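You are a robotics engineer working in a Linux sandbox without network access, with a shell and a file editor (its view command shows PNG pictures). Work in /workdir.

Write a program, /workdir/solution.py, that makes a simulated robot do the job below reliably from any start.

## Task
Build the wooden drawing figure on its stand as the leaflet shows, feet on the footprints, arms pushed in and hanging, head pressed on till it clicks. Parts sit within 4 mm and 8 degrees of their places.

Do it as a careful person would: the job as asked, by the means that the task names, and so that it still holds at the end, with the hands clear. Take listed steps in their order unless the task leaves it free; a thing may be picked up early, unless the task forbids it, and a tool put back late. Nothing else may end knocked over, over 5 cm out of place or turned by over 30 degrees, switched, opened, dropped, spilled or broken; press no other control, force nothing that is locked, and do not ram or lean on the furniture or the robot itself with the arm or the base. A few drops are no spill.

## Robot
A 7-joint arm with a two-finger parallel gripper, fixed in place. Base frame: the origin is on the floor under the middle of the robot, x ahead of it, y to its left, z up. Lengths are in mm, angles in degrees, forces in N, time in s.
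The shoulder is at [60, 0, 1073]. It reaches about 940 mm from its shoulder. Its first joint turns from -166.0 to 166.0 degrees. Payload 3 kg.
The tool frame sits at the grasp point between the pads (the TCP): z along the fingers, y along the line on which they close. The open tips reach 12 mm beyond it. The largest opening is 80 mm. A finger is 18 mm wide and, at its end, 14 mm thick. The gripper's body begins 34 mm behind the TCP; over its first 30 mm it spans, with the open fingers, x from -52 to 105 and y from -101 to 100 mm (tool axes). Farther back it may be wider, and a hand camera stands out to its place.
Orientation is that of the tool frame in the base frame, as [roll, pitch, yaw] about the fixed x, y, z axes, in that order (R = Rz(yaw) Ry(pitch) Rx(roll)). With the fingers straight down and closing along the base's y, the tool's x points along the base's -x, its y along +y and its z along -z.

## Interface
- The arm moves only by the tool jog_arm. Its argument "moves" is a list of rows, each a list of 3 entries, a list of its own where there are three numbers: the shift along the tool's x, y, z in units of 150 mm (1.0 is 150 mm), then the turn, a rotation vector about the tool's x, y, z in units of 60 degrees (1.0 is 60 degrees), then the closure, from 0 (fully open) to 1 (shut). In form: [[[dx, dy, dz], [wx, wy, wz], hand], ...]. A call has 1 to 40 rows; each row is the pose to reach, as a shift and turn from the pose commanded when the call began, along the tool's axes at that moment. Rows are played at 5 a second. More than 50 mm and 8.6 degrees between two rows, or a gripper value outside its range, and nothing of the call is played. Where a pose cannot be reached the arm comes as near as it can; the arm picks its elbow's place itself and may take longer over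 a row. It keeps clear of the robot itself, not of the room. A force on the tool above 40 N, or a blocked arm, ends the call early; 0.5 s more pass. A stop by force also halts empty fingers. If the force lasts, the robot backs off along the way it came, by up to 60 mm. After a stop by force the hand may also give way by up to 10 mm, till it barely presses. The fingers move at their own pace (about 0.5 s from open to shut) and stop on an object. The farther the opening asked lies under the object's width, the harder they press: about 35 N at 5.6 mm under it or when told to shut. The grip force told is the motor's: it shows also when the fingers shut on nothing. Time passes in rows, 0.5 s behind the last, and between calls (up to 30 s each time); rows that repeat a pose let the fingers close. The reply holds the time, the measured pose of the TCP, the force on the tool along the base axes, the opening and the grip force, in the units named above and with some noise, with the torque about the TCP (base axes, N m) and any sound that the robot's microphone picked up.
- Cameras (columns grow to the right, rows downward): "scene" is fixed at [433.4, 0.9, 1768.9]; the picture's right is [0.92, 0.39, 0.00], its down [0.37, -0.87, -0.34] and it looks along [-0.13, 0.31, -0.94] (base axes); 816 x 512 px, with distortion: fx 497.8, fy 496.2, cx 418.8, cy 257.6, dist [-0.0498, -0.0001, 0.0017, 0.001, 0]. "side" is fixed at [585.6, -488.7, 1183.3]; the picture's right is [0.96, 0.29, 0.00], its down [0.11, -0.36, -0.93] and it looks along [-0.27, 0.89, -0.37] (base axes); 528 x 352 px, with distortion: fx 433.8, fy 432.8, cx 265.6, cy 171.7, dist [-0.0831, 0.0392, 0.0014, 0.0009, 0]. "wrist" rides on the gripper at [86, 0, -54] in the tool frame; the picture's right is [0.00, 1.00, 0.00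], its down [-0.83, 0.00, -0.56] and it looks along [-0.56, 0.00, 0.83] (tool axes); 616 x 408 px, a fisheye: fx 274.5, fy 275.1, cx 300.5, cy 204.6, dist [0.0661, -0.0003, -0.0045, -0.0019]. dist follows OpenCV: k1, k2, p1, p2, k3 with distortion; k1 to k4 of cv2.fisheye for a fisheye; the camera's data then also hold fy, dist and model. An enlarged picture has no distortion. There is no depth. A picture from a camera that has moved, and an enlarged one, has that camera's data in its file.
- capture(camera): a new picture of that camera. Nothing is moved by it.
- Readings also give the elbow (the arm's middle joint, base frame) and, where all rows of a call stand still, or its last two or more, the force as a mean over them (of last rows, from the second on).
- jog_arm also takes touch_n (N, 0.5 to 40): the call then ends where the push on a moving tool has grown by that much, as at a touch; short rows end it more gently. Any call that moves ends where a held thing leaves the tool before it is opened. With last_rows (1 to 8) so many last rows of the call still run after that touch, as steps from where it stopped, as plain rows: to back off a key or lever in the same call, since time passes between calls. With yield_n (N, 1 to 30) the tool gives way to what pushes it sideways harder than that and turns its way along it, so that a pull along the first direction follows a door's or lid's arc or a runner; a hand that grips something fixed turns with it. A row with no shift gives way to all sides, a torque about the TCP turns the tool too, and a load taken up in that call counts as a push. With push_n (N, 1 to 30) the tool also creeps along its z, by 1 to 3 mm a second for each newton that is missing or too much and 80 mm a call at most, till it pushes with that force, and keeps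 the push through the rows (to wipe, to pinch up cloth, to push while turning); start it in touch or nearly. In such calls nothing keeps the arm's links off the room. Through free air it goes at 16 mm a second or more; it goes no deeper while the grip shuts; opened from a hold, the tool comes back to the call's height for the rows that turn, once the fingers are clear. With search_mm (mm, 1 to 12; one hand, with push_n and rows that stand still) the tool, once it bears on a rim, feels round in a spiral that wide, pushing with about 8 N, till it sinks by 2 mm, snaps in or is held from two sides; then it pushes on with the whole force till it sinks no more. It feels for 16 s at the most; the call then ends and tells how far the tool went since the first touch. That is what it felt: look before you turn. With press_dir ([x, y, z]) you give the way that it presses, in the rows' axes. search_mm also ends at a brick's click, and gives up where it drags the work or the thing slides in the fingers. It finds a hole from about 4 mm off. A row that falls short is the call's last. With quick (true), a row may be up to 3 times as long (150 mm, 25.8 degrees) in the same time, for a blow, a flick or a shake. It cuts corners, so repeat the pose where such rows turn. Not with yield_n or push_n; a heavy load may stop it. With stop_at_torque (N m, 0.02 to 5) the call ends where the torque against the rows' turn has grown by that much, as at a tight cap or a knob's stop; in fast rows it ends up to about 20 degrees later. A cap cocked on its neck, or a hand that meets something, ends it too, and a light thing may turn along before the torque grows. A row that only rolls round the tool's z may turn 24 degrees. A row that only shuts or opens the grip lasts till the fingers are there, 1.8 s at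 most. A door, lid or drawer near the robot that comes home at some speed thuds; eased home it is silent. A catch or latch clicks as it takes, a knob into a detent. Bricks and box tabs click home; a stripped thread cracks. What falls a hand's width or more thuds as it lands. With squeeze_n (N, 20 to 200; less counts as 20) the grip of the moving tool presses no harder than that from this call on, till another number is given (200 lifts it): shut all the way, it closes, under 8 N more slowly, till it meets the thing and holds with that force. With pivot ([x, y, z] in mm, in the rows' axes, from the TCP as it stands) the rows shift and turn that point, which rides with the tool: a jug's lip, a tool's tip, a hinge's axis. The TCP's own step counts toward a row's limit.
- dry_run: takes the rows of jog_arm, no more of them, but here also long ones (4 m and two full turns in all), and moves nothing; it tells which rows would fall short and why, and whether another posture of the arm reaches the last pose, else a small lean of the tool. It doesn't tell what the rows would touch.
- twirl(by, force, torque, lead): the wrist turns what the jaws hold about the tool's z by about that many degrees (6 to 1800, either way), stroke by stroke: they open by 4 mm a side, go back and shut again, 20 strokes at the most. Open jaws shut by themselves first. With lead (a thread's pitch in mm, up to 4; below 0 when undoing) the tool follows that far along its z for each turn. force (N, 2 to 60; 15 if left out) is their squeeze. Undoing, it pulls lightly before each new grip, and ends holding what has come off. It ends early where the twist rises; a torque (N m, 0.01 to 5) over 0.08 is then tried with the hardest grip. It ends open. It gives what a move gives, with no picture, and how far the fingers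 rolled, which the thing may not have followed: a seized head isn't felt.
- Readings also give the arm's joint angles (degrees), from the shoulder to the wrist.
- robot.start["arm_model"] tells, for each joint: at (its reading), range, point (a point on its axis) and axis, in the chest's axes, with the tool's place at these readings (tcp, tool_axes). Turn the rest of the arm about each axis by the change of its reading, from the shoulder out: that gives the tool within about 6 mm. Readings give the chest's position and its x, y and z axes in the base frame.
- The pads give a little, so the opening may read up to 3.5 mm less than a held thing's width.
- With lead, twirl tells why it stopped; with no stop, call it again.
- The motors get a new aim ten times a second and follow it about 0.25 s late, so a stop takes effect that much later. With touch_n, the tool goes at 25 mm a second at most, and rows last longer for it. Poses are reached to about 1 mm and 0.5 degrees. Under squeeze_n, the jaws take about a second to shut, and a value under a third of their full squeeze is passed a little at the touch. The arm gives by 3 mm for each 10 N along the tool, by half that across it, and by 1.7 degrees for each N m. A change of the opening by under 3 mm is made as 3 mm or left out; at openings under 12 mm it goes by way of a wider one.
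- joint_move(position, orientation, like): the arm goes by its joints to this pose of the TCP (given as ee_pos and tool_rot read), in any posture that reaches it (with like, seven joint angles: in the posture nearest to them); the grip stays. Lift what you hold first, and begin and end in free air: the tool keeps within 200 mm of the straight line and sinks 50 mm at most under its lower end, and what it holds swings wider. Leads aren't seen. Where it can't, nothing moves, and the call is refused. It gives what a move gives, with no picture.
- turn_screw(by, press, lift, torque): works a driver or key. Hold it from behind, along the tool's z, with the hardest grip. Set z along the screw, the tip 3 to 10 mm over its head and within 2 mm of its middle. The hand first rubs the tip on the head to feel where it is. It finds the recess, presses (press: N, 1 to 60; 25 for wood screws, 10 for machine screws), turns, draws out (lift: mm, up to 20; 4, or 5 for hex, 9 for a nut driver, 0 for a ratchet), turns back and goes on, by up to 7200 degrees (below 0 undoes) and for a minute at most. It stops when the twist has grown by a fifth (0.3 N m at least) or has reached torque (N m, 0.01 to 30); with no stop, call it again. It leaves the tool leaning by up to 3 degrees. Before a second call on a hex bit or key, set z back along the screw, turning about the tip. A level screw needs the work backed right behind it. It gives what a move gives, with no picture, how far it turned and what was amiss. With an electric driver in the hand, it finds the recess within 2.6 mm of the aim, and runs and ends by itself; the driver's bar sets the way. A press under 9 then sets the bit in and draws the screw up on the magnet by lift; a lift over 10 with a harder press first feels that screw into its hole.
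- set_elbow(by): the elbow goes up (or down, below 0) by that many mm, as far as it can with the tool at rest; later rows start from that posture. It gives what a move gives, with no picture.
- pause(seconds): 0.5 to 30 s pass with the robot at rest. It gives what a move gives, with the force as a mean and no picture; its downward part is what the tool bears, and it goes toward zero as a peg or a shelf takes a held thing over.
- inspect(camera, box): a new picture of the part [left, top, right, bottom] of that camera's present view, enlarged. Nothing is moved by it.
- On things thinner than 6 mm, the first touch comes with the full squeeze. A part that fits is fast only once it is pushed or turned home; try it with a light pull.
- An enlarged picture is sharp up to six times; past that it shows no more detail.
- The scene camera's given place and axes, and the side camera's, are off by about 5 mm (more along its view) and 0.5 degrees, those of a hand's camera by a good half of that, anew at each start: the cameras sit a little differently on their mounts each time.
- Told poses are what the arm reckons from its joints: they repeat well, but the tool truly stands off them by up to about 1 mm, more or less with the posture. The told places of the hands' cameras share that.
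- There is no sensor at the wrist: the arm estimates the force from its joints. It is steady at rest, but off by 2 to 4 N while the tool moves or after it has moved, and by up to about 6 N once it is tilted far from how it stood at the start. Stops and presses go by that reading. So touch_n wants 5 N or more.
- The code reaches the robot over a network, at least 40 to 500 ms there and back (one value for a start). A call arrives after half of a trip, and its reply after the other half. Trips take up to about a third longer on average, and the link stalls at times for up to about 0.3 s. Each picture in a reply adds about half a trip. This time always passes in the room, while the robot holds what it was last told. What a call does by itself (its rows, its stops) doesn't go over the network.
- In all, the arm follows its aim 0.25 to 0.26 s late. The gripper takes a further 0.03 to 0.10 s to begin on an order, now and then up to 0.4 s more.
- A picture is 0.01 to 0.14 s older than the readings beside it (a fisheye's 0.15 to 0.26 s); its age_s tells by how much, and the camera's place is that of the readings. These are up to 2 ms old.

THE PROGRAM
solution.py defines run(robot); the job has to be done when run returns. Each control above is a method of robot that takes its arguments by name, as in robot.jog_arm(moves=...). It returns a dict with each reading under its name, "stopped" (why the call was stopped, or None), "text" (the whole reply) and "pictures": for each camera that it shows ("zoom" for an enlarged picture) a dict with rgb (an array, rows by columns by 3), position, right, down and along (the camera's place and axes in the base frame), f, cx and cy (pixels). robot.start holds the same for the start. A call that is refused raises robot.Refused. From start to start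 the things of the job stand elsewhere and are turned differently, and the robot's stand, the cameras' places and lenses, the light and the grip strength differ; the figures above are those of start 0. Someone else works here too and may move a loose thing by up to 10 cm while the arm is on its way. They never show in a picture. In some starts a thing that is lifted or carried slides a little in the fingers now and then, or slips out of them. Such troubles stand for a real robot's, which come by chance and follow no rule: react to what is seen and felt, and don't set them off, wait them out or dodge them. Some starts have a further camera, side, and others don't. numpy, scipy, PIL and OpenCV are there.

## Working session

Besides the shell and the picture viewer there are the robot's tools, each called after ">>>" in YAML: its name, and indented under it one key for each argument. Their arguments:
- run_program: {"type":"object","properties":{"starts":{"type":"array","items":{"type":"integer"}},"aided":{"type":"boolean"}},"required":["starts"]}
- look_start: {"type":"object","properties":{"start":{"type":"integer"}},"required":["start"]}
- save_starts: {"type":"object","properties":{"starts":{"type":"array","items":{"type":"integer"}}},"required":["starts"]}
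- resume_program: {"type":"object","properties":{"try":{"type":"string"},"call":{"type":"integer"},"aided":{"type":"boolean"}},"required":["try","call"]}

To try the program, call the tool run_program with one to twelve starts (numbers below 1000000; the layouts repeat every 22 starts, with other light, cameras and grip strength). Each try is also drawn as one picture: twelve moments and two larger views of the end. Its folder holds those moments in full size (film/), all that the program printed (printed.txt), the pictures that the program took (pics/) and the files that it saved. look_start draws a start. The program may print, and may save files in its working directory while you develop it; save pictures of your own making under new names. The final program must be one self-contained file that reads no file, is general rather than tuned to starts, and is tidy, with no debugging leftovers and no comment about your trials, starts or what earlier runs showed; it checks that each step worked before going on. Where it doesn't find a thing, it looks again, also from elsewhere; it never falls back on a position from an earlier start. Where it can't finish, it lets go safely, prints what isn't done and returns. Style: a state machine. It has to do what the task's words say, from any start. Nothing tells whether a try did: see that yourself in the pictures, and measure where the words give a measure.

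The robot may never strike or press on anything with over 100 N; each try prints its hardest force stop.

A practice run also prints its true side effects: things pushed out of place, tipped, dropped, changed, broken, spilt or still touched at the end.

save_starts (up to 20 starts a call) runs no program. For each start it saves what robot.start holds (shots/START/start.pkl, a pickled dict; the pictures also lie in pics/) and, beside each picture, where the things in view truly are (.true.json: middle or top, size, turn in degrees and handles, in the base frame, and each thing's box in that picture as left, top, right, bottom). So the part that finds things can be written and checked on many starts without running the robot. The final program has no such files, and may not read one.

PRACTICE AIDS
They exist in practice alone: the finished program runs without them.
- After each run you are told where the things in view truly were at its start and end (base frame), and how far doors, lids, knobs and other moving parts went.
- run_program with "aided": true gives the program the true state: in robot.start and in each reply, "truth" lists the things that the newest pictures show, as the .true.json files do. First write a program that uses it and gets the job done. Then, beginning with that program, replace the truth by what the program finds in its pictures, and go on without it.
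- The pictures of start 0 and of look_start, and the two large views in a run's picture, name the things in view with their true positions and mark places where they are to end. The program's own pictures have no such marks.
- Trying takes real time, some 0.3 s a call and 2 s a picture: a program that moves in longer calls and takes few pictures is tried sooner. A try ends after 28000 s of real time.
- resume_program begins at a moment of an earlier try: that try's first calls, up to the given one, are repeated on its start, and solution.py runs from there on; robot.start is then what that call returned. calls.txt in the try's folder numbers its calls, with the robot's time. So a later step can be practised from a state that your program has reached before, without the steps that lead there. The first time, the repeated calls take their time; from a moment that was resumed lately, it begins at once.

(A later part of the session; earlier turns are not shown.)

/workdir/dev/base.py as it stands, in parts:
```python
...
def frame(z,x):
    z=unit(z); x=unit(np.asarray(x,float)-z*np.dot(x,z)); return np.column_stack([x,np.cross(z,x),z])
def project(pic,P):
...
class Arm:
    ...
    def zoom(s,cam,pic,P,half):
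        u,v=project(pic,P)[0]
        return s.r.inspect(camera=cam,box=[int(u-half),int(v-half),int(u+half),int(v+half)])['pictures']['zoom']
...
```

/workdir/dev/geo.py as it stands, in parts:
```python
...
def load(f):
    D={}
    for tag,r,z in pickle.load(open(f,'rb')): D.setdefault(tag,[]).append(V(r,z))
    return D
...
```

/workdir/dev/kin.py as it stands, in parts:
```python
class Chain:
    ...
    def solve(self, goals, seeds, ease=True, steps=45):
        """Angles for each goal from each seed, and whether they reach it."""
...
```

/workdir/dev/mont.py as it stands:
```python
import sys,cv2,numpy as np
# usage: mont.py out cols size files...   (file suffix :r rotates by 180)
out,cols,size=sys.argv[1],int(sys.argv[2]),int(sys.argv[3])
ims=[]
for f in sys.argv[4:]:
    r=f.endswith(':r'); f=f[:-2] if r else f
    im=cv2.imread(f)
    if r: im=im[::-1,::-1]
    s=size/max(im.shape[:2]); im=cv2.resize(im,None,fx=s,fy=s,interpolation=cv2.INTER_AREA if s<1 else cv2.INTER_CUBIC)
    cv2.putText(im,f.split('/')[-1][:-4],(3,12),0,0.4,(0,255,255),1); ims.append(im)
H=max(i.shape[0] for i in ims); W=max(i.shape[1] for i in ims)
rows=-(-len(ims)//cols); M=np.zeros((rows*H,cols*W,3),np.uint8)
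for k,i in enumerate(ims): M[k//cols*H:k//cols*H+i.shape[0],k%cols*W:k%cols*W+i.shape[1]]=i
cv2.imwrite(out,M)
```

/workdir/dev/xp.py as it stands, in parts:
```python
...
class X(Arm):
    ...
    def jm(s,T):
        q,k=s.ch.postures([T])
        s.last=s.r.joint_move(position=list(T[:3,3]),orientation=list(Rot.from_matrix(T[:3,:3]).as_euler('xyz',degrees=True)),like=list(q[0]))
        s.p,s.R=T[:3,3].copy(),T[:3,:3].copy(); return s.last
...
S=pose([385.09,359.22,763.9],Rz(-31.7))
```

```bash
cd /workdir; cat runs/009_start0/printed.txt | cut -c1-330; G=(runs/009_start0/pics/*zoom.png); python3 dev/mont.py /tmp/m.png 5 310 ${G[@]}
```

```text
shin1 grip [175.6, 591.7, 819.4] F [-0.6, -1.2, 0.5] M [0.19, -0.05, 0.15] gap 19.4 34.7 None {'mean force': [-0.63, -1.25, 0.44]}
lifted [175.9, 591.6, 949.6] F [0.5, -0.7, -1.1] M [0.07, 0.14, 0.06] gap 19.4 34.8 None {}
hover [370.4, 368.0, 855.6] F [0.2, -1.0, 0.3] M [0.08, -0.17, 0.17] gap 19.4 35.1 None {}
STOP stopped in row 13: the force on the tool changed by as much as was asked; the commanded pose now lies on the row's line, as far along as the tool got
seat [370.9, 368.8, 832.6] F [-1.0, -1.3, 1.3] M [0.22, -0.26, 0.02] gap 19.4 35.4 stopped in row 13: the force on the tool changed by as much as was asked; the commanded pose now lies on the row's line, as far along as the tool got {'stopped in row 13': "the force on the tool changed by as much as was asked; the commanded pose 
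   miss [ 0.3  0.6 -0.3]
rest [370.9, 368.6, 832.7] F [-2.2, 1.0, 0.3] M [0.28, -0.26, 0.02] gap 19.4 35.5 None {'mean force': [-1.76, 0.24, 0.53]}
open [370.9, 368.3, 832.6] F [-1.1, -1.4, 0.3] M [0.19, -0.25, -0.01] gap 45.3 0.1 None {'mean force': [-1.3, -0.92, 0.33]}
    [('figure stand', [384.0, 360.0, 761.0], -32.0, 0), ('wooden lower leg', [363.0, 359.0, 812.0], -33.0, 0)]
shin2 grip [186.2, 705.3, 819.5] F [-0.2, -1.1, 0.1] M [0.17, -0.12, 0.08] gap 19.4 34.9 None {'mean force': [-0.24, -1.09, 0.16]}
lifted [185.4, 705.0, 949.5] F [0.2, -1.6, -1.7] M [0.0, -0.04, 0.0] gap 19.4 35.1 None {}
hover [399.4, 350.5, 854.6] F [0.0, -0.1, 0.4] M [-0.07, -0.11, 0.05] gap 19.4 34.5 None {}
STOP stopped in row 5: the force on the tool changed by as much as was asked; the commanded pose now lies on the row's line, as far along as the tool got
seat [399.5, 350.4, 852.1] F [0.5, 0.1, 1.0] M [0.05, -0.03, -0.04] gap 19.4 34.7 stopped in row 5: the force on the tool changed by as much as was asked; the commanded pose now lies on the row's line, as far along as the tool got {'stopped in row 5': "the force on the tool changed by as much as was asked; the commanded pose now
   miss [-0.1  0.1 19.2]
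rest [399.5, 350.4, 852.1] F [0.6, 0.0, 1.0] M [0.04, -0.05, -0.04] gap 19.4 34.4 None {'mean force': [0.64, 0.18, 1.12]}
open [399.5, 350.4, 852.1] F [0.7, 0.1, 0.8] M [0.04, -0.04, -0.04] gap 45.3 0.1 None {'mean force': [0.62, 0.14, 0.84]}
    [('figure stand', [384.0, 360.0, 761.0], -32.0, 0), ('wooden lower leg', [363.0, 359.0, 812.0], -33.0, 0)]
thigh1 grip [117.5, 538.9, 804.5] F [2.1, -0.8, 0.3] M [0.1, 0.25, -0.01] gap 23.3 34.7 None {'mean force': [2.12, -0.83, 0.22]}
lifted [117.9, 538.4, 1000.0] F [-0.5, 0.2, 0.7] M [-0.22, -0.07, 0.0] gap 23.3 35.2 None {}
hover [370.4, 368.1, 921.2] F [0.4, -0.7, -0.2] M [0.08, 0.11, 0.09] gap 23.3 35.0 None {}
seat [370.9, 368.7, 901.4] F [-0.5, -1.3, 5.8] M [-0.02, 0.01, 0.07] gap 23.3 35.1 None {}
   miss [ 0.3  0.5 -0.5]
rest [370.9, 368.7, 901.4] F [-0.5, -1.1, 5.5] M [-0.03, 0.0, 0.07] gap 23.3 35.1 None {'mean force': [-0.48, -1.14, 5.48]}
open [370.9, 368.6, 901.4] F [-0.2, -0.2, -0.4] M [0.02, -0.09, 0.06] gap 45.3 0.0 None {'mean force': [-0.3, -0.18, -0.28]}
    [('figure stand', [384.0, 360.0, 761.0], -32.0, 0), ('wooden lower leg', [363.0, 359.0, 812.0], -33.0, 0), ('wooden thigh', [370.0, 369.0, 889.0], -113.0, 0)]
thigh2 grip [86.4, 737.3, 804.3] F [1.1, -0.7, 2.0] M [0.02, 0.13, -0.06] gap 23.3 35.1 None {'mean force': [1.0, -0.68, 1.98]}
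lifted [87.0, 737.3, 999.8] F [0.0, -0.4, -0.8] M [0.04, -0.1, 0.03] gap 23.3 34.8 None {}
hover [399.1, 350.4, 921.2] F [-0.2, -1.3, -0.4] M [0.04, -0.05, 0.05] gap 23.3 34.8 None {}
seat [399.1, 350.4, 899.0] F [0.1, -2.1, -1.2] M [0.15, -0.08, 0.03] gap 23.3 35.0 None {}
   miss [-0.5  0.1 -2.9]
rest [399.1, 350.3, 899.1] F [0.0, -2.1, -1.2] M [0.16, -0.09, 0.03] gap 23.3 34.6 None {'mean force': [0.07, -2.05, -1.24]}
open [399.1, 350.3, 899.1] F [-0.3, -1.6, -1.0] M [0.14, -0.16, 0.03] gap 45.3 0.1 None {'mean force': [-0.16, -1.7, -1.06]}
    [('figure stand', [384.0, 360.0, 761.0], -32.0, 0), ('wooden lower leg', [363.0, 359.0, 812.0], -33.0, 0), ('wooden thigh', [370.0, 369.0, 889.0], -113.0, 0), ('wooden thigh', [397.0, 355.0, 807.0], -133.0, 6)]
hip grip [636.7, 151.9, 796.4] F [0.5, -1.2, -0.6] M [0.15, 0.0, 0.05] gap 6.2 35.1 None {'mean force': [0.62, -1.11, -0.6]}
lifted [636.8, 151.6, 1030.3] F [0.3, -1.1, -1.4] M [0.2, 0.06, 0.04] gap 6.2 35.2 None {}
hover [384.9, 359.0, 981.8] F [0.8, -0.8, -0.5] M [0.05, -0.06, 0.03] gap 6.2 35.2 None {}
seat [385.4, 359.3, 964.2] F [0.6, -1.0, 5.0] M [0.09, 0.02, 0.03] gap 6.2 34.9 None {}
   miss [ 0.3  0.1 -0.7]
rest [385.4, 359.3, 964.2] F [0.6, -0.9, 5.0] M [0.08, 0.02, 0.02] gap 6.2 34.6 None {'mean force': [0.66, -0.96, 5.03]}
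open [385.4, 359.3, 964.2] F [0.4, -0.8, 0.4] M [0.05, -0.03, 0.04] gap 30.1 0.0 None {'mean force': [0.48, -0.77, 0.52]}
    [('figure stand', [384.0, 360.0, 761.0], -32.0, 0), ('wooden lower leg', [364.0, 359.0, 812.0], -33.0, 1), ('wooden thigh', [374.0, 367.0, 889.0], -113.0, 4), ('wooden thigh', [397.0, 355.0, 807.0], -133.0, 6), ('wooden hip block', [394.0, 354.0, 950.0], -32.0, 10)]
waist grip [133.9, 459.8, 762.8] F [0.4, -1.1, 0.0] M [0.08, -0.01, -0.04] gap 31.9 35.3 None {'mean force': [0.48, -0.94, 0.16]}
lifted [133.9, 459.6, 1049.8] F [0.2, -0.6, -0.2] M [0.0, -0.02, -0.03] gap 31.9 34.9 None {}
hover [385.4, 359.3, 1004.3] F [0.8, -1.1, -0.2] M [0.04, -0.06, 0.18] gap 31.9 35.2 None {}
STOP stopped in row 22: the force on the tool changed by as much as was asked; the commanded pose now lies on the row's line, as far along as the tool got
seat [385.6, 359.4, 966.5] F [0.1, -0.4, 1.8] M [0.05, 0.06, 0.01] gap 31.9 35.1 stopped in row 22: the force on the tool changed by as much as was asked; the commanded pose now lies on the row's line, as far along as the tool got {'stopped in row 22': "the force on the tool changed by as much as was asked; the commanded pose no
   miss [0.5 0.2 2.6]
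rest [385.5, 359.5, 966.5] F [0.1, -0.5, 1.5] M [0.06, 0.06, 0.02] gap 31.9 34.8 None {'mean force': [0.09, -0.51, 1.59]}
open [385.5, 359.4, 966.4] F [0.5, -0.8, 0.3] M [0.07, 0.06, 0.02] gap 55.0 0.0 None {'mean force': [0.31, -0.64, 0.52], 'heard': 'thud'}
    [('figure stand', [384.0, 360.0, 761.0], -32.0, 0), ('wooden lower leg', [364.0, 359.0, 812.0], -33.0, 2), ('wooden thigh', [374.0, 367.0, 889.0], -112.0, 4), ('wooden thigh', [397.0, 355.0, 807.0], -133.0, 6), ('wooden hip block', [395.0, 353.0, 949.0], -34.0, 11)]
chest grip [593.3, 49.0, 794.7] F [1.0, -1.2, 0.0] M [0.09, -0.01, 0.11] gap 36.5 35.3 None {'mean force': [0.86, -1.17, -0.02]}
lifted [593.5, 48.2, 1099.5] F [0.2, 0.7, 0.0] M [-0.14, -0.01, 0.06] gap 36.5 34.9 None {}
hover [385.3, 359.7, 1036.1] F [-0.4, -0.2, 0.0] M [0.04, -0.31, 0.09] gap 36.5 34.6 None {}
STOP stopped in row 8: the force on the tool changed by as much as was asked; the commanded pose now lies on the row's line, as far along as the tool got
seat [385.9, 359.4, 1028.3] F [0.0, -1.0, 1.6] M [0.1, -0.24, -0.1] gap 36.5 34.6 stopped in row 8: the force on the tool changed by as much as was asked; the commanded pose now lies on the row's line, as far along as the tool got {'stopped in row 8': "the force on the tool changed by as much as was asked; the commanded pose now
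   miss [ 0.8  0.2 14.4]
rest [384.7, 358.9, 1028.3] F [0.1, -1.5, 0.3] M [0.18, -0.11, -0.09] gap 36.5 34.9 None {'mean force': [0.04, -1.26, 0.67]}
open [384.9, 359.1, 1027.8] F [-0.4, 0.7, 0.2] M [-0.04, -0.09, -0.04] gap 59.4 0.0 None {'mean force': [-0.31, -0.08, 0.24], 'heard': 'thud'}
    [('figure stand', [384.0, 360.0, 761.0], -32.0, 0), ('wooden lower leg', [364.0, 359.0, 812.0], -33.0, 2), ('wooden thigh', [374.0, 367.0, 889.0], -112.0, 4), ('wooden thigh', [397.0, 355.0, 807.0], -133.0, 6), ('wooden hip block', [395.0, 353.0, 949.0], -34.0, 11)]
```

View /tmp/m.png

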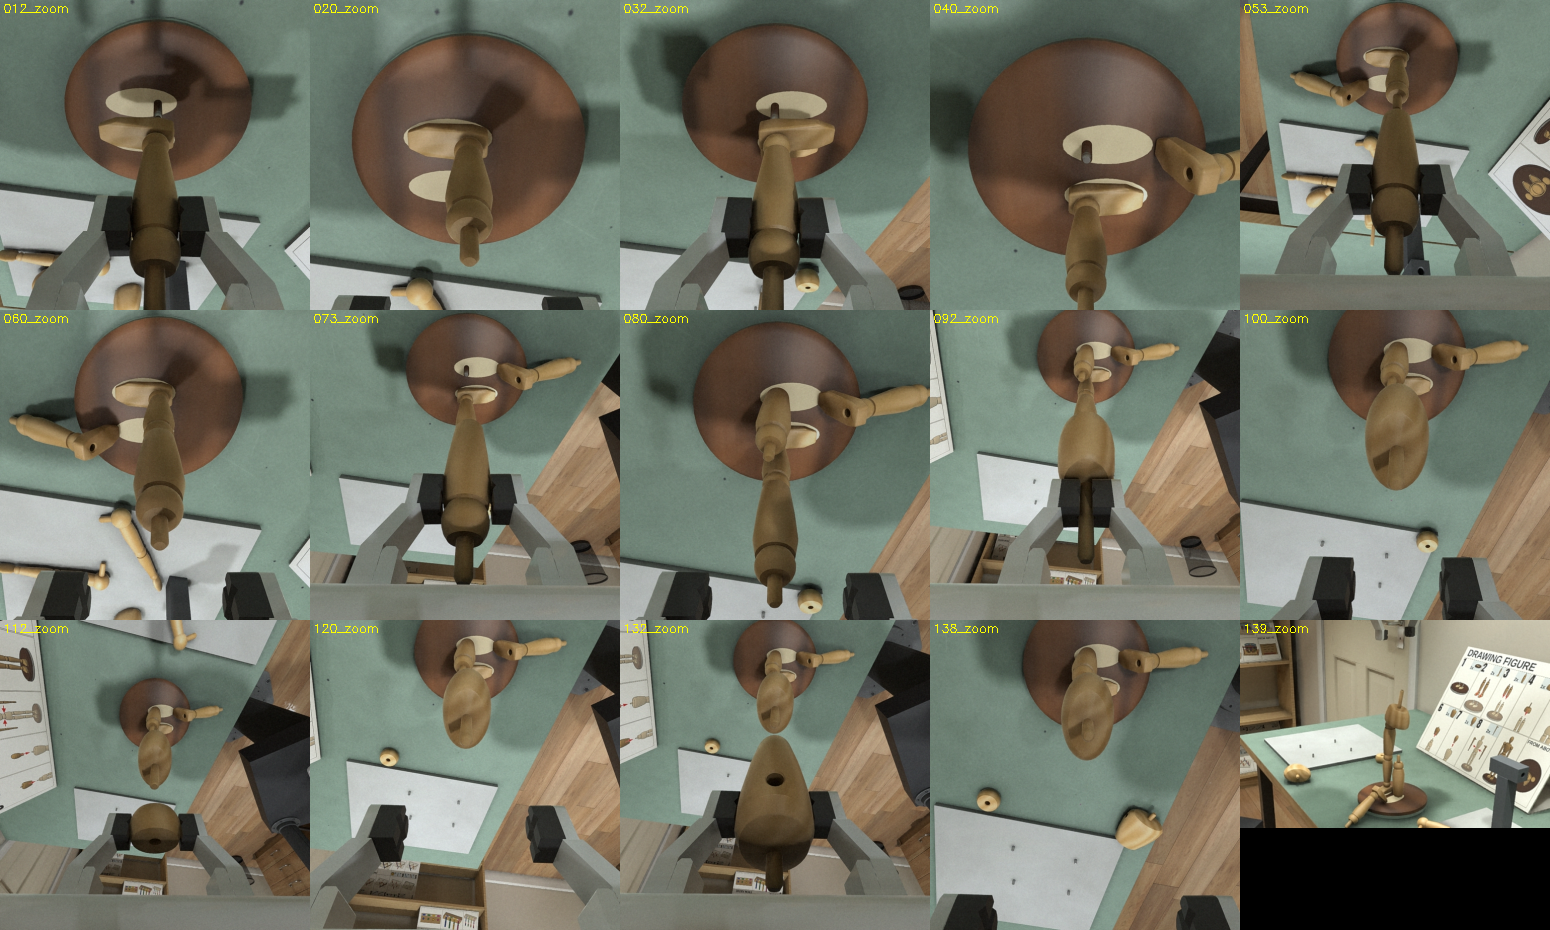

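```bash
cd /workdir/dev; cat > c1.py <<'E'
from geo import *
np.set_printoptions(precision=2,suppress=True,linewidth=200)
for i in range(16):
    s=pickle.load(open(f'../shots/{i}/start.pkl','rb')); out=[]
    for cam in ('scene','wrist'):
        pic=s['pictures'][cam]; th=json.load(open(f'../shots/{i}/pics/000_{cam}.true.json'))['things']; im=pic['rgb'].astype(float)
        def col(P):
            uv=project(pic,np.array(P,float)).round().astype(int); ok=(uv[:,0]>0)&(uv[:,1]>0)&(uv[:,0]<im.shape[1])&(uv[:,1]<im.shape[0])
            if not ok.any(): return np.full(3,np.nan)
            c=im[uv[ok,1],uv[ok,0]]+1; return np.median(np.column_stack([np.log(c[:,0]/c[:,1]),np.log(c[:,2]/c[:,1]),c[:,1]]),0)
        g=np.array([[x,y,0] for x in range(-4,5,2) for y in range(-4,5,2)])
        w=[np.array(t['centre'])+g for t in th if t['name'] in('wooden thigh','wooden hip block','wooden chest block','wooden waist ball','wooden head')]
        b=[np.array([*t['centre'][:2],749])+g*22 for t in th if 'board' in t['name']]
        c=im.reshape(-1,3)+1; u=np.log(c[:,0]/c[:,1]); v=np.log(c[:,2]/c[:,1]); gr=(u+v<-0.2)&(u<-0.05)&(c[:,1]>40)
        tab=np.array([np.median(u[gr]),np.median(v[gr]),np.median(c[gr,1])])
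        st=[np.array(t['centre'])+np.array([[60*np.cos(a),60*np.sin(a),0] for a in range(20)]) for t in th if 'stand' in t['name']]
        f=lambda L: (col(np.vstack(L))-[tab[0],tab[1],0]) if L else np.full(3,np.nan)
        out.append(f"{cam[0]} tab{tab} wood{f(w)} board{f(b)} stand{f(st)}")
    print(i,'\n   '.join(out))
E
python3 c1.py
```

```text
0 s tab[ -0.17  -0.14 125.  ] wood[  0.35  -0.24 128.  ] board[  0.15   0.09 158.  ] stand[ 0.46 -0.15 71.5 ]
   w tab[ -0.17  -0.1  124.  ] wood[ 0.34 -0.25 93.  ] board[  0.15   0.08 155.  ] stand[ 0.46 -0.15 82.5 ]
1 s tab[ -0.11  -0.16 129.  ] wood[  0.31  -0.17 127.  ] board[  0.14   0.09 146.  ] stand[ 0.39 -0.1  78.5 ]
   w tab[ -0.07  -0.16 159.  ] wood[  0.34  -0.26 136.5 ] board[  0.13   0.08 191.  ] stand[  0.45  -0.16 100.  ]
2 s tab[ -0.08  -0.22 137.  ] wood[  0.33  -0.24 139.  ] board[  0.12   0.12 213.  ] stand[ 0.46 -0.15 74.5 ]
   w tab[ -0.07  -0.25 132.  ] wood[  0.36  -0.26 119.  ] board[  0.15   0.08 151.  ] stand[ 0.48 -0.17 74.5 ]
3 s tab[ -0.17  -0.1  107.  ] wood[  0.35  -0.22 127.5 ] board[  0.15   0.08 155.  ] stand[ 0.48 -0.15 64.  ]
   w tab[ -0.13  -0.11 143.  ] wood[  0.37  -0.29 129.5 ] board[  0.15   0.08 196.  ] stand[ 0.48 -0.16 89.  ]
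4 s tab[ -0.1   -0.18 109.  ] wood[  0.35  -0.23 129.  ] board[  0.16   0.08 153.  ] stand[ 0.46 -0.16 63.5 ]
   w tab[ -0.16  -0.13 127.  ] wood[  0.38  -0.28 107.  ] board[  0.16   0.09 164.  ] stand[ 0.47 -0.15 75.5 ]
5 s tab[ -0.12  -0.22 115.  ] wood[  0.34  -0.23 142.5 ] board[  0.15   0.1  171.  ] stand[  0.17   0.11 102.5 ]
   w tab[ -0.05  -0.26 123.  ] wood[  0.39  -0.3  111.  ] board[  0.16   0.11 193.  ] stand[ 0.49 -0.15 80.  ]
6 s tab[ -0.14  -0.14 106.  ] wood[  0.34  -0.23 109.  ] board[  0.14   0.08 131.  ] stand[ 0.45 -0.14 63.  ]
   w tab[ -0.08  -0.21 125.  ] wood[  0.36  -0.27 132.  ] board[  0.15   0.09 152.  ] stand[ 0.49 -0.16 71.5 ]
7 s tab[ -0.12  -0.16 103.  ] wood[  0.34  -0.25 123.  ] board[  0.15   0.07 134.  ] stand[ 0.48 -0.18 61.  ]
   w tab[ -0.12  -0.16 129.  ] wood[ 0.35 -0.25 70.  ] board[  0.15   0.09 170.  ] stand[ 0.46 -0.13 76.  ]
8 s tab[ -0.12  -0.12 140.  ] wood[  0.33  -0.21 150.  ] board[nan nan nan] stand[ 0.46 -0.16 87.5 ]
   w tab[ -0.08  -0.16 161.  ] wood[  0.32  -0.24 140.  ] board[nan nan nan] stand[ 0.34 -0.09 95.5 ]
9 s tab[ -0.08  -0.15 107.  ] wood[  0.35  -0.24 123.  ] board[  0.14   0.08 140.  ] stand[ 0.46 -0.13 62.  ]
   w tab[ -0.13  -0.14 129.  ] wood[  0.36  -0.27 125.  ] board[  0.14   0.09 170.  ] stand[ 0.46 -0.15 79.  ]
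10 s tab[ -0.15  -0.09 154.  ] wood[  0.35  -0.24 164.5 ] board[nan nan nan] stand[ 0.47 -0.16 97.  ]
   w tab[ -0.11  -0.14 162.  ] wood[  0.35  -0.28 157.  ] board[nan nan nan] stand[  0.35  -0.04 131.  ]
11 s tab[ -0.12  -0.12 124.  ] wood[  0.32  -0.17 115.5 ] board[  0.14   0.09 148.  ] stand[ 0.44 -0.14 71.  ]
   w tab[ -0.12  -0.13 116.  ] wood[ 0.33 -0.19 92.5 ] board[  0.14   0.09 151.  ] stand[ 0.46 -0.14 69.5 ]
12 s tab[ -0.15  -0.15 118.  ] wood[  0.33  -0.2  143.  ] board[  0.14   0.1  141.  ] stand[ 0.44 -0.14 69.  ]
   w tab[ -0.09  -0.18 150.  ] wood[  0.32  -0.24 125.  ] board[  0.13   0.1  192.  ] stand[  0.47  -0.16 101.  ]
13 s tab[ -0.13  -0.15 128.  ] wood[  0.31  -0.17 135.  ] board[  0.14   0.09 151.  ] stand[ 0.39 -0.12 75.  ]
   w tab[ -0.11  -0.12 146.  ] wood[  0.31  -0.24 159.5 ] board[  0.13   0.08 169.  ] stand[ 0.47 -0.18 86.5 ]
14 s tab[ -0.08  -0.14 133.  ] wood[  0.35  -0.21 143.5 ] board[  0.15   0.09 167.  ] stand[ 0.44 -0.09 76.5 ]
   w tab[ -0.12  -0.1  154.  ] wood[  0.34  -0.26 167.5 ] board[  0.14   0.08 188.  ] stand[ 0.4  -0.12 83.  ]
15 s tab[ -0.07  -0.26 133.  ] wood[  0.3   -0.19 160.5 ] board[  0.14   0.1  162.5 ] stand[  0.16   0.01 107.  ]
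   w tab[ -0.06  -0.25 156.  ] wood[  0.3   -0.24 139.  ] board[  0.14   0.1  218.  ] stand[  0.46  -0.14 101.5 ]
```

```bash
mkdir -p /workdir/src; cd /workdir/src; cat > a_head.py <<'E'
"""Builds the wooden drawing figure on its stand.

Things are found and measured by matching their known outlines to pictures of the hand camera. A state machine
then takes the parts in the leaflet's order: look, grip, measure the part in the hand, put it on, check it.
Lengths are in mm, angles in degrees, forces in N. A pose is a 4 x 4 matrix, in the base frame unless named otherwise.
"""
import math
from dataclasses import dataclass

import cv2
import numpy as np
from scipy import ndimage
from scipy.spatial import ConvexHull
from scipy.spatial.transform import Rotation

X, Y, Z = np.eye(3)


# ---------------------------------------------------------------------------------------------------- geometry

def unit(v):
    return np.asarray(v, float) / np.linalg.norm(v)


def heading(azimuth):
    return np.array([math.cos(math.radians(azimuth)), math.sin(math.radians(azimuth)), 0.0])


def azimuth_of(v):
    return math.degrees(math.atan2(v[1], v[0]))


def angle_between(a, b):
    return math.degrees(math.acos(np.clip(unit(a) @ unit(b), -1, 1)))


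def pose(p=(0, 0, 0), R=np.eye(3)):
    T = np.eye(4)
    T[:3, :3], T[:3, 3] = R, p
    return T


def shift(x=0.0, y=0.0, z=0.0):
    return pose((x, y, z))


def turn(axis, degrees, about=(0, 0, 0)):
    R = Rotation.from_rotvec(np.multiply(axis, degrees), degrees=True).as_matrix()
    return pose(about - R @ about, R)


def axes(z, x):
    """The rotation with this z axis whose x axis is nearest to x."""
    z = unit(z)
    x = unit(x - z * (x @ z))
    return np.column_stack([x, np.cross(z, x), z])


def apply(T, points):
    return np.asarray(points, float) @ T[:3, :3].T + T[:3, 3]


def invert(T):
    return pose(-T[:3, :3].T @ T[:3, 3], T[:3, :3].T)


def rotation_vector(R):
    return Rotation.from_matrix(R).as_rotvec(degrees=True)


def grid(*ticks):
    return np.stack(np.meshgrid(*ticks, indexing="ij"), -1).reshape(-1, len(ticks))


def box(low, high):
    return grid(*zip(low, high)).astype(float)


def lathe(*rings, at=(0, 0, 0)):
    """Points of a convex turned body; a ring is (z, radius) or (z, half width along x, half width along y)."""
    a = np.linspace(0, 2 * np.pi, 40, endpoint=False)
    return np.vstack([np.column_stack([r[1] * np.cos(a), r[-1] * np.sin(a), np.full(len(a), r[0])])
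                      for r in rings]) + at


def peg(root, tip):
    return lathe((root, 3.5), (tip - 1.7, 3.5), (tip, 2.35))


class Shape:
    """A body made of convex pieces, in its own frame."""

    def __init__(self, *pieces, cell=3.0):
        self.pieces = pieces
        self.corners = np.vstack(pieces)
        self.low, self.high = self.corners.min(0), self.corners.max(0)
        self.middle = (self.low + self.high) / 2
        self.radius = np.linalg.norm(self.corners - self.middle, axis=1).max()
        self.faces = [ConvexHull(p, qhull_options="QJ").equations for p in pieces]
        cells = grid(*[np.arange(m - cell * n, m + cell * n + 1, cell)
                       for m, n in zip(self.middle, np.ceil((self.high - self.middle) / cell) + 3)])
        depth, normal = self.distance(cells)
        self.inside = cells[depth < 0]
        self.around = cells[(depth > 1.5 * cell) & (depth < 3 * cell)]
        near = np.abs(depth) < cell * 0.6
        self.skin = cells[near] - depth[near, None] * normal[near]

    def distance(self, points):
        """How far points lie outside the body (about), and the outward direction there."""
        depth, normal = np.full(len(points), np.inf), np.zeros((len(points), 3))
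        for faces in self.faces:
            gaps = points @ faces[:, :3].T + faces[:, 3]
            face, gap = gaps.argmax(1), gaps.max(1)
            nearer = gap < depth
            depth[nearer], normal[nearer] = gap[nearer], faces[face[nearer], :3]
        return depth, normal


@dataclass(eq=False)
class Thing:
    kind: str
    T: np.ndarray

    @property
    def shape(self):
        return SHAPES[self.kind]

    @property
    def middle(self):
        return apply(self.T, self.shape.middle)

    def pieces(self):
        return [apply(self.T, p) for p in self.shape.pieces]


# ---------------------------------------------------------------------------------------------------- the kit
# A part's frame: the origin in the mouth of its hole, z up as built, toes towards -y. An arm's origin is in its
# shoulder ball, with the peg along x. The stand's origin is on its top, between the pins.

HALF_FOOT = np.array([[7.9, 10.6, 0], [10.1, -19.1, 0], [5.2, -34.6, 0], [6.5, 10.7, 11], [8.6, -6.4, 10.2],
                      [9.4, -20.8, 6.9], [5.5, -34.5, 4.9]])
SHAPES = {
    "lower leg": Shape(np.vstack([HALF_FOOT, HALF_FOOT * [-1, 1, 1]]),
                       lathe((10.5, 5), (13.1, 7.1), (16.7, 8), (19.1, 7.5), (21.2, 6.5)),
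                       lathe((21.2, 6.8), (59.2, 10.52), (71, 9.2)),
                       lathe((70.5, 7.6), (72.4, 8.5), (77.8, 9.5), (81.4, 8.9), (84, 7.45)), peg(84, 100)),
    "thigh": Shape(lathe((0, 9.55), (44.2, 12.6), (56.9, 10.55)),
                   lathe((57, 8.5), (60.1, 10), (63.7, 10.5), (68, 9.5), (70.9, 7.45)), peg(70.9, 84.9)),
    "hip block": Shape(lathe((0, 26.2, 16.1), (3.1, 28.9, 17.85), (11.6, 29.35, 18.2), (24, 27, 16.75),
                             (32.2, 22.9, 14.25)), peg(32.2, 70.1)),
    "waist ball": Shape(lathe((0, 14.6), (4.6, 16.45), (9, 16.95), (13.4, 16.45), (18, 14.5))),
    "chest block": Shape(lathe((0, 20.7, 12.5), (20.6, 27.2, 16.3), (40.4, 30.8, 18.55), (53.9, 30.5, 18.3),
                               (59, 26.1, 15.65)), peg(59, 74)),
    "head": Shape(lathe((0, 7.52), (11, 7.52)),
                  lathe((11, 7.55), (15, 11), (23.8, 14.15), (34, 15.5), (43, 14.3), (49.6, 10.45), (52.6, 4.8))),
    "arm": Shape(lathe(*[(11 * math.sin(a), 11 * math.cos(a)) for a in np.linspace(-1.4, 1.4, 11)]),
                 peg(8, 27)[:, [2, 0, 1]],
                 lathe((-8, 7.4), (-21.6, 8.3), (-56, 6.5)), lathe((-56, 6.4), (-67, 6.7), (-80, 6), (-108, 4.1)),
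                 lathe((-108, 3, 4.5), (-117.3, 3.7, 8.7), (-128, 2.9, 6.4), (-132, 0.9, 2.2))),
    "stand": Shape(lathe((-22, 72), (0, 72)), *[lathe((0, 3), (20, 3), at=(x, 0, 0)) for x in (-17, 17)], cell=5),
    "board": Shape(box((-130, -150, -9), (130, 150, 0)), cell=8),
    "hanger": Shape(box((-12, -12, 0), (12, 12, 128)), box((-30.5, -12, 128), (30.5, 12, 152)), cell=4),
    "leaflet": Shape(np.vstack([box((-210, 0, 0), (210, 4, 0)), box((-210, 135, 265), (210, 139, 265))]), cell=12),
}
FOOTPRINTS = [lathe((0, 12.1, 26.1), at=(x, -12, 0)) for x in (-17, 17)]
E
cat > c_vision.py <<'E'


# ---------------------------------------------------------------------------------------------------- pictures

def ramp(x, low, high):
    return np.clip((x - low) / (high - low), 0, 1)


def colour_traits(rgb):
    """Warmth (red over blue), redness beyond that of the parts' wood, and brightness of balanced colours."""
    red, green, blue = np.moveaxis(np.log(rgb + 14), -1, 0)
    return red - blue, red - green - 0.39 * (red - blue), rgb[..., 1]


def wood(rgb):
    warmth, redness, light = colour_traits(rgb)
    return ramp(warmth, 0.17, 0.31) * ramp(redness, 0.1, 0.055) * ramp(redness, -0.115, -0.07) * ramp(light, 12, 28)


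def cream(rgb):
    warmth, redness, light = colour_traits(rgb)
    return ramp(redness, 0.03, -0.02) * ramp(warmth, 0.03, 0.1) * ramp(light, 30, 50)


def brown(rgb):
    return ramp(colour_traits(rgb)[1], 0.015, 0.05)


def green(rgb):
    warmth, redness, _ = colour_traits(rgb)
    return ramp(redness, -0.04, -0.08) * ramp(warmth, 0.2, 0.12)


def grey(rgb):
    warmth, redness, light = colour_traits(rgb)
    return ramp(np.abs(redness), 0.07, 0.04) * ramp(warmth, 0.22, 0.12) * ramp(light, 45, 75)


def dark(rgb):
    warmth, redness, light = colour_traits(rgb)
    return ramp(light, 125, 85) * ramp(warmth, 0.08, 0.0) * ramp(redness, -0.07, -0.04)


def white_balance(rgb, otherwise):
    """Channel gains that make the grey boards neutral, judged from the green table top."""
    pixels = cv2.blur(rgb, (5, 5))[::4, ::4].reshape(-1, 3) + 1.0
    u, v = np.log(pixels[:, 0] / pixels[:, 1]), np.log(pixels[:, 2] / pixels[:, 1])
    table = (u + v < -0.18) & (u < 0.02) & (pixels[:, 1] > 60) & (pixels[:, 1] < 235)
    if table.mean() < 0.04:
        return otherwise
    return np.exp([-0.145 - np.median(u[table]), 0, -0.09 - np.median(v[table])])


class View:
    """A picture without distortion, with its camera's pose; `covered` marks where the hand is in the way."""

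    def __init__(self, picture, gains):
        rgb, self.f = picture["rgb"], picture["f"]
        self.centre = np.array([picture["cx"], picture["cy"]], float)
        self.size = np.array(rgb.shape[1::-1])
        if any(picture.get("dist", ())):
            K = np.array([[self.f, 0, self.centre[0]], [0, picture["fy"], self.centre[1]], [0, 0, 1]])
            plain = np.array([[self.f, 0, self.centre[0]], [0, self.f, self.centre[1]], [0, 0, 1]])
            rgb = cv2.undistort(rgb, K, np.array(picture["dist"], float), None, plain)
        self.gains = white_balance(rgb, gains)
        self.rgb = cv2.GaussianBlur((rgb * self.gains).astype(np.float32), (0, 0), 0.8)
        R = np.column_stack([picture["right"], picture["down"], picture["along"]])
        self.told = self.T = pose(picture["position"], Rotation.from_matrix(R).as_matrix())
        self.covered = np.zeros(rgb.shape[:2], bool)
        self.maps = {}

    def colour_map(self, colour):
        if colour not in self.maps:
            self.maps[colour] = colour(self.rgb).astype(np.float32)
        return self.maps[colour]

    def project(self, points):
        local = (np.asarray(points) - self.T[:3, 3]) @ self.T[:3, :3]
        return self.f * local[..., :2] / np.maximum(local[..., 2:], 5) + self.centre

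    def sample(self, image, pixels, outside):
        """The image's values at these pixels."""
        column, row = np.moveaxis(np.rint(pixels).astype(int), -1, 0)
        within = (column >= 0) & (row >= 0) & (column < self.size[0]) & (row < self.size[1])
        return np.where(within, image[row * within, column * within], outside)

    def on_plane(self, pixels, height):
        rays = np.column_stack([(pixels - self.centre) / self.f, np.ones(len(pixels))]) @ self.T[:3, :3].T
        return self.T[:3, 3] + rays * ((height - self.T[2, 3]) / np.minimum(rays[:, 2:], -1e-3))

    def scale(self, point):
        """Pixels for each mm at this point."""
        return self.f / max((point - self.T[:3, 3]) @ self.T[:3, 2], 5)

    def silhouette(self, pieces, grow=0):
        mask = np.zeros(self.covered.shape, np.uint8)
        for piece in pieces:
            if ((piece - self.T[:3, 3]) @ self.T[:3, 2]).max() > 5:
                hull = cv2.convexHull(np.rint(np.clip(self.project(piece), -2e4, 2e4) * 8).astype(np.int32))
                cv2.fillConvexPoly(mask, hull, 1, shift=3)
        if grow:
            mask = cv2.dilate(mask, cv2.getStructuringElement(cv2.MORPH_ELLIPSE, (2 * grow + 1,) * 2))
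        return mask > 0

    def outline(self, pieces, step):
        """Points on the outline of a body, with their pixels and outward normals in the picture."""
        found, polygons = [], []
        for number, piece in enumerate(pieces):
            pixels = self.project(piece)
            hull = cv2.convexHull(pixels.astype(np.float32), returnPoints=False)[:, 0]
            if len(hull) < 3:
                continue
            sides = pixels[np.roll(hull, -1)] - pixels[hull]
            lengths = np.linalg.norm(sides, axis=1) + 1e-9
            normals = sides[:, ::-1] * [1, -1] / lengths[:, None]
            ends = np.cumsum(lengths)
            stations = np.arange(step / 2, min(ends[-1], 1500 * step), step)
            side = np.searchsorted(ends, stations)
            back = ((ends[side] - stations) / lengths[side])[:, None]
            points = piece[hull[side]] * back + piece[np.roll(hull, -1)[side]] * (1 - back)
            found.append(np.column_stack([points, normals[side], np.full(len(side), number)]))
            polygons.append((number, normals, np.sum(normals * pixels[hull], 1)))
        found = np.vstack(found + [np.zeros((0, 6))])
        points, normals, owner = found[:, :3], found[:, 3:5], found[:, 5]
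        pixels = self.project(points)
        free = np.ones(len(points), bool)
        for number, sides, offsets in polygons:
            free &= (owner == number) | (((pixels + normals) @ sides.T - offsets).max(1) > 0)
        return points[free], pixels[free], normals[free]

    def edges(self, pixels, normals, reach, colour):
        """Along each normal, the offset to the likeliest edge of a body of this colour, and how clear it is."""
        steps = np.arange(-reach - 4, reach + 5)
        line = (pixels[:, None] + steps[:, None] * normals[:, None]).astype(np.float32)
        rgb = cv2.remap(self.rgb, line[..., 0], line[..., 1], cv2.INTER_LINEAR, borderMode=cv2.BORDER_REPLICATE)
        likeness, level = colour(rgb), np.log(rgb + 30)
        i, rows = np.arange(4, len(steps) - 4), np.arange(len(pixels))
        jump = level[:, i + 1] - level[:, i - 1]
        change = np.linalg.norm(jump - 0.6 * jump.mean(2, keepdims=True), axis=2)
        inner, outer = (likeness[:, i - 2] + likeness[:, i - 3]) / 2, (likeness[:, i + 3] + likeness[:, i + 4]) / 2
        clear = inner * (1 - 0.8 * outer) * change / (change + 0.06)
        best = np.argmax(clear * np.exp(-0.5 * (steps[i] / reach) ** 2), 1)
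        at = i[best]
        first, last = rgb[rows, at - 3], rgb[rows, at + 3]
        span = (first - last)[:, None]
        share = np.sum((rgb[rows[:, None], at[:, None] + np.arange(-2, 3)] - last[:, None]) * span, 2)
        share = np.clip(share / (np.sum(span ** 2, 2) + 1e-6), 0, 1)
        return steps[at] - 2.5 + share.sum(1), clear[rows, best]

    def match(self, pieces, reach, colour, hidden, step):
        """Outline points that can be seen, their normals, the offsets to the edges and the edges' clearness."""
        points, pixels, normals = self.outline(pieces, step)
        seen = ~(self.sample(hidden, pixels - 3 * normals, True) | self.sample(hidden, pixels + 3 * normals, True))
        if not seen.any():
            return points[seen], normals[seen], np.zeros(0), np.zeros(0)
        return (points[seen], normals[seen]) + self.edges(pixels[seen], normals[seen], reach, colour)

    def pull(self, points, normals):
        """How many pixels each point moves along its normal for each mm that it moves in the room."""
        local = (points - self.T[:3, 3]) @ self.T[:3, :3]
        slope = np.column_stack([normals, -np.sum(normals * local[:, :2], 1) / local[:, 2]])
        return (slope * (self.f / local[:, 2:])) @ self.T[:3, :3].T


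def doubt(along, about, R=np.eye(3)):
    """The weight of a guess of a pose that is this many mm and degrees unsure, along and about the axes R."""
    weight = np.zeros((6, 6))
    weight[:3, :3] = R @ np.diag(np.ones(3) / np.square(along)) @ R.T
    weight[3:, 3:] = R @ np.diag(np.ones(3) / np.square(about)) @ R.T
    return weight


def stepped(T, step, about):
    return pose(step[:3]) @ turn(step[3:], 1, about) @ T


@dataclass
class Fit:
    T: np.ndarray
    support: float
    seen: int


def fit_pose(views, pieces, guess, weight, reaches, colour=wood, hidden=None, step=5):
    """Moves a body from a guess till its outline lies on the edges in the views, sought within `reaches` (mm).

    The result's support is the share of the visible outline that found an edge.
    """
    hidden = hidden or [view.covered for view in views]
    corners = np.vstack(pieces)
    middle = (corners.min(0) + corners.max(0)) / 2
    T, agreed = guess, np.zeros(0)
    for reach in reaches:
        about, placed, rows = apply(T, middle), [apply(T, p) for p in pieces], []
        for view, mask in zip(views, hidden):
            scale = view.scale(about)
            span = int(np.clip(reach * scale, 3, 70))
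            points, normals, offsets, clear = view.match(placed, span, colour, mask, step)
            pull = view.pull(points, normals)
            rows.append(np.column_stack([pull, np.radians(np.cross(points - about, pull)), offsets, clear,
                                         np.full(len(points), max(0.7, span / 5)),
                                         np.full(len(points), max(1.5, 0.3 * scale))]))
        rows = np.vstack(rows)
        J, (offsets, clear, spread, tolerance) = rows[:, :6], rows[:, 6:].T
        away = np.r_[about - apply(guess, middle), rotation_vector(T[:3, :3] @ guess[:3, :3].T)]
        move = np.zeros(6)
        for widen in (3, 2, 1.4, 1, 1):
            trust = ramp(clear, 0.05, 0.45) / (1 + ((offsets - J @ move) / (spread * widen)) ** 2) ** 1.5
            trust = trust / (2 * spread) ** 2
            move = np.linalg.solve((J.T * trust) @ J + weight, (J.T * trust) @ offsets - weight @ away)
        T = stepped(T, move, about)
        agreed = (np.abs(offsets - J @ move) < tolerance) & (clear > 0.08)
    return Fit(T, float(agreed.mean()) if len(agreed) else 0.0, len(agreed))
E
cd ../dev; cat > lib.py <<'E'
import glob,json,pickle,time,sys
_src=''.join(open(f).read() for f in sorted(glob.glob('/workdir/src/[a-y]_*.py')))
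open('/tmp/_all.py','w').write(_src)
exec(compile(_src,'/tmp/_all.py','exec'))
np.set_printoptions(precision=2,suppress=True,linewidth=170)
def loadview(f,mount=None):
    z=json.load(open(f[:-3]+'json')); z['rgb']=cv2.imread(f)[...,::-1].copy(); v=View(z,np.ones(3))
    if mount is not None: v.T=v.told@mount
    return v
def mount_of(m): return pose(m[:3],Rotation.from_rotvec(m[3:],degrees=True).as_matrix())
def overlay(v,bodies,size=None,step=6,gain=1.0):
    im=np.clip(v.rgb[...,::-1]*gain,0,255).astype(np.uint8).copy()
    for k,pcs in enumerate(bodies):
        for u in v.outline(pcs,step)[1]: cv2.circle(im,(int(u[0]*16),int(u[1]*16)),14,[(255,0,255),(255,255,0),(0,0,255),(255,0,0)][k%4],-1,cv2.LINE_AA,4)
    return im if size is None else cv2.resize(im,(size,int(size*im.shape[0]/im.shape[1])),interpolation=cv2.INTER_AREA)
def sheet(ims,cols,name='/tmp/m.png'):
    H=max(i.shape[0] for i in ims); W=max(i.shape[1] for i in ims); M=np.zeros((-(-len(ims)//cols)*H,cols*W,3),np.uint8)
    for k,i in enumerate(ims): M[k//cols*H:k//cols*H+i.shape[0],k%cols*W:k%cols*W+i.shape[1]]=i if i.ndim==3 else i[...,None]
    cv2.imwrite(name,M)
E
cat > t1.py <<'E'
t0=__import__('time').time()
from lib import *
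print('load',time.time()-t0)
M=mount_of(pickle.load(open('/tmp/Ms.pkl','rb'))['005_start0'])
F=sorted(glob.glob('../runs/009_start0/pics/*zoom.png')); S=pose([385.09,359.22,763.9])@turn(Z,-31.7)
ims=[]
for i,kind,g in ((0,'lower leg',(-17,0,29)),(2,'lower leg',(17,0,29)),(4,'thigh',(-17,0,110)),(6,'thigh',(17,0,110)),(8,'hip block',(0,0,179)),(10,'waist ball',(0,0,235)),(12,'chest block',(0,0,235))):
    v=loadview(F[i],M); T=S@shift(*g); t=time.time()
    f=fit_pose([v],SHAPES[kind].pieces,T,doubt(5,5),(4,2,1,.5,.5))
    D=invert(T)@f.T; print(kind,D[:3,3],rotation_vector(D[:3,:3]),round(f.support,2),f.seen,round(time.time()-t,3))
    ims+=[overlay(v,[Thing(kind,f.T).pieces()],400)]
    if i in(2,8,12): ims+=[cv2.resize((v.colour_map(wood)*255).astype(np.uint8),(400,400))]
sheet(ims,4)
E
python3 t1.py
```

```text
load 0.7960610389709473
lower leg [ 2.22 -1.3   0.27] [ 0.17 -0.45 -0.8 ] 0.73 206 0.008
lower leg [ 0.09 -1.92  1.13] [-1.27  0.72 -0.71] 0.79 201 0.008
thigh [ 1.64 -0.51  0.05] [ 0.84 -0.46 -0.49] 0.79 150 0.006
thigh [ 0.05 -2.48  0.96] [-1.79  0.55 -0.52] 0.86 153 0.006
hip block [ 0.07 -0.83 -0.06] [-0.09 -0.84  0.25] 0.76 140 0.005
waist ball [ 1.03 -0.31 -0.52] [ 0.64 -0.15  0.29] 0.86 65 0.004
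chest block [-0.16  0.06  0.23] [ 0.19  0.74 -1.05] 0.94 150 0.006
```

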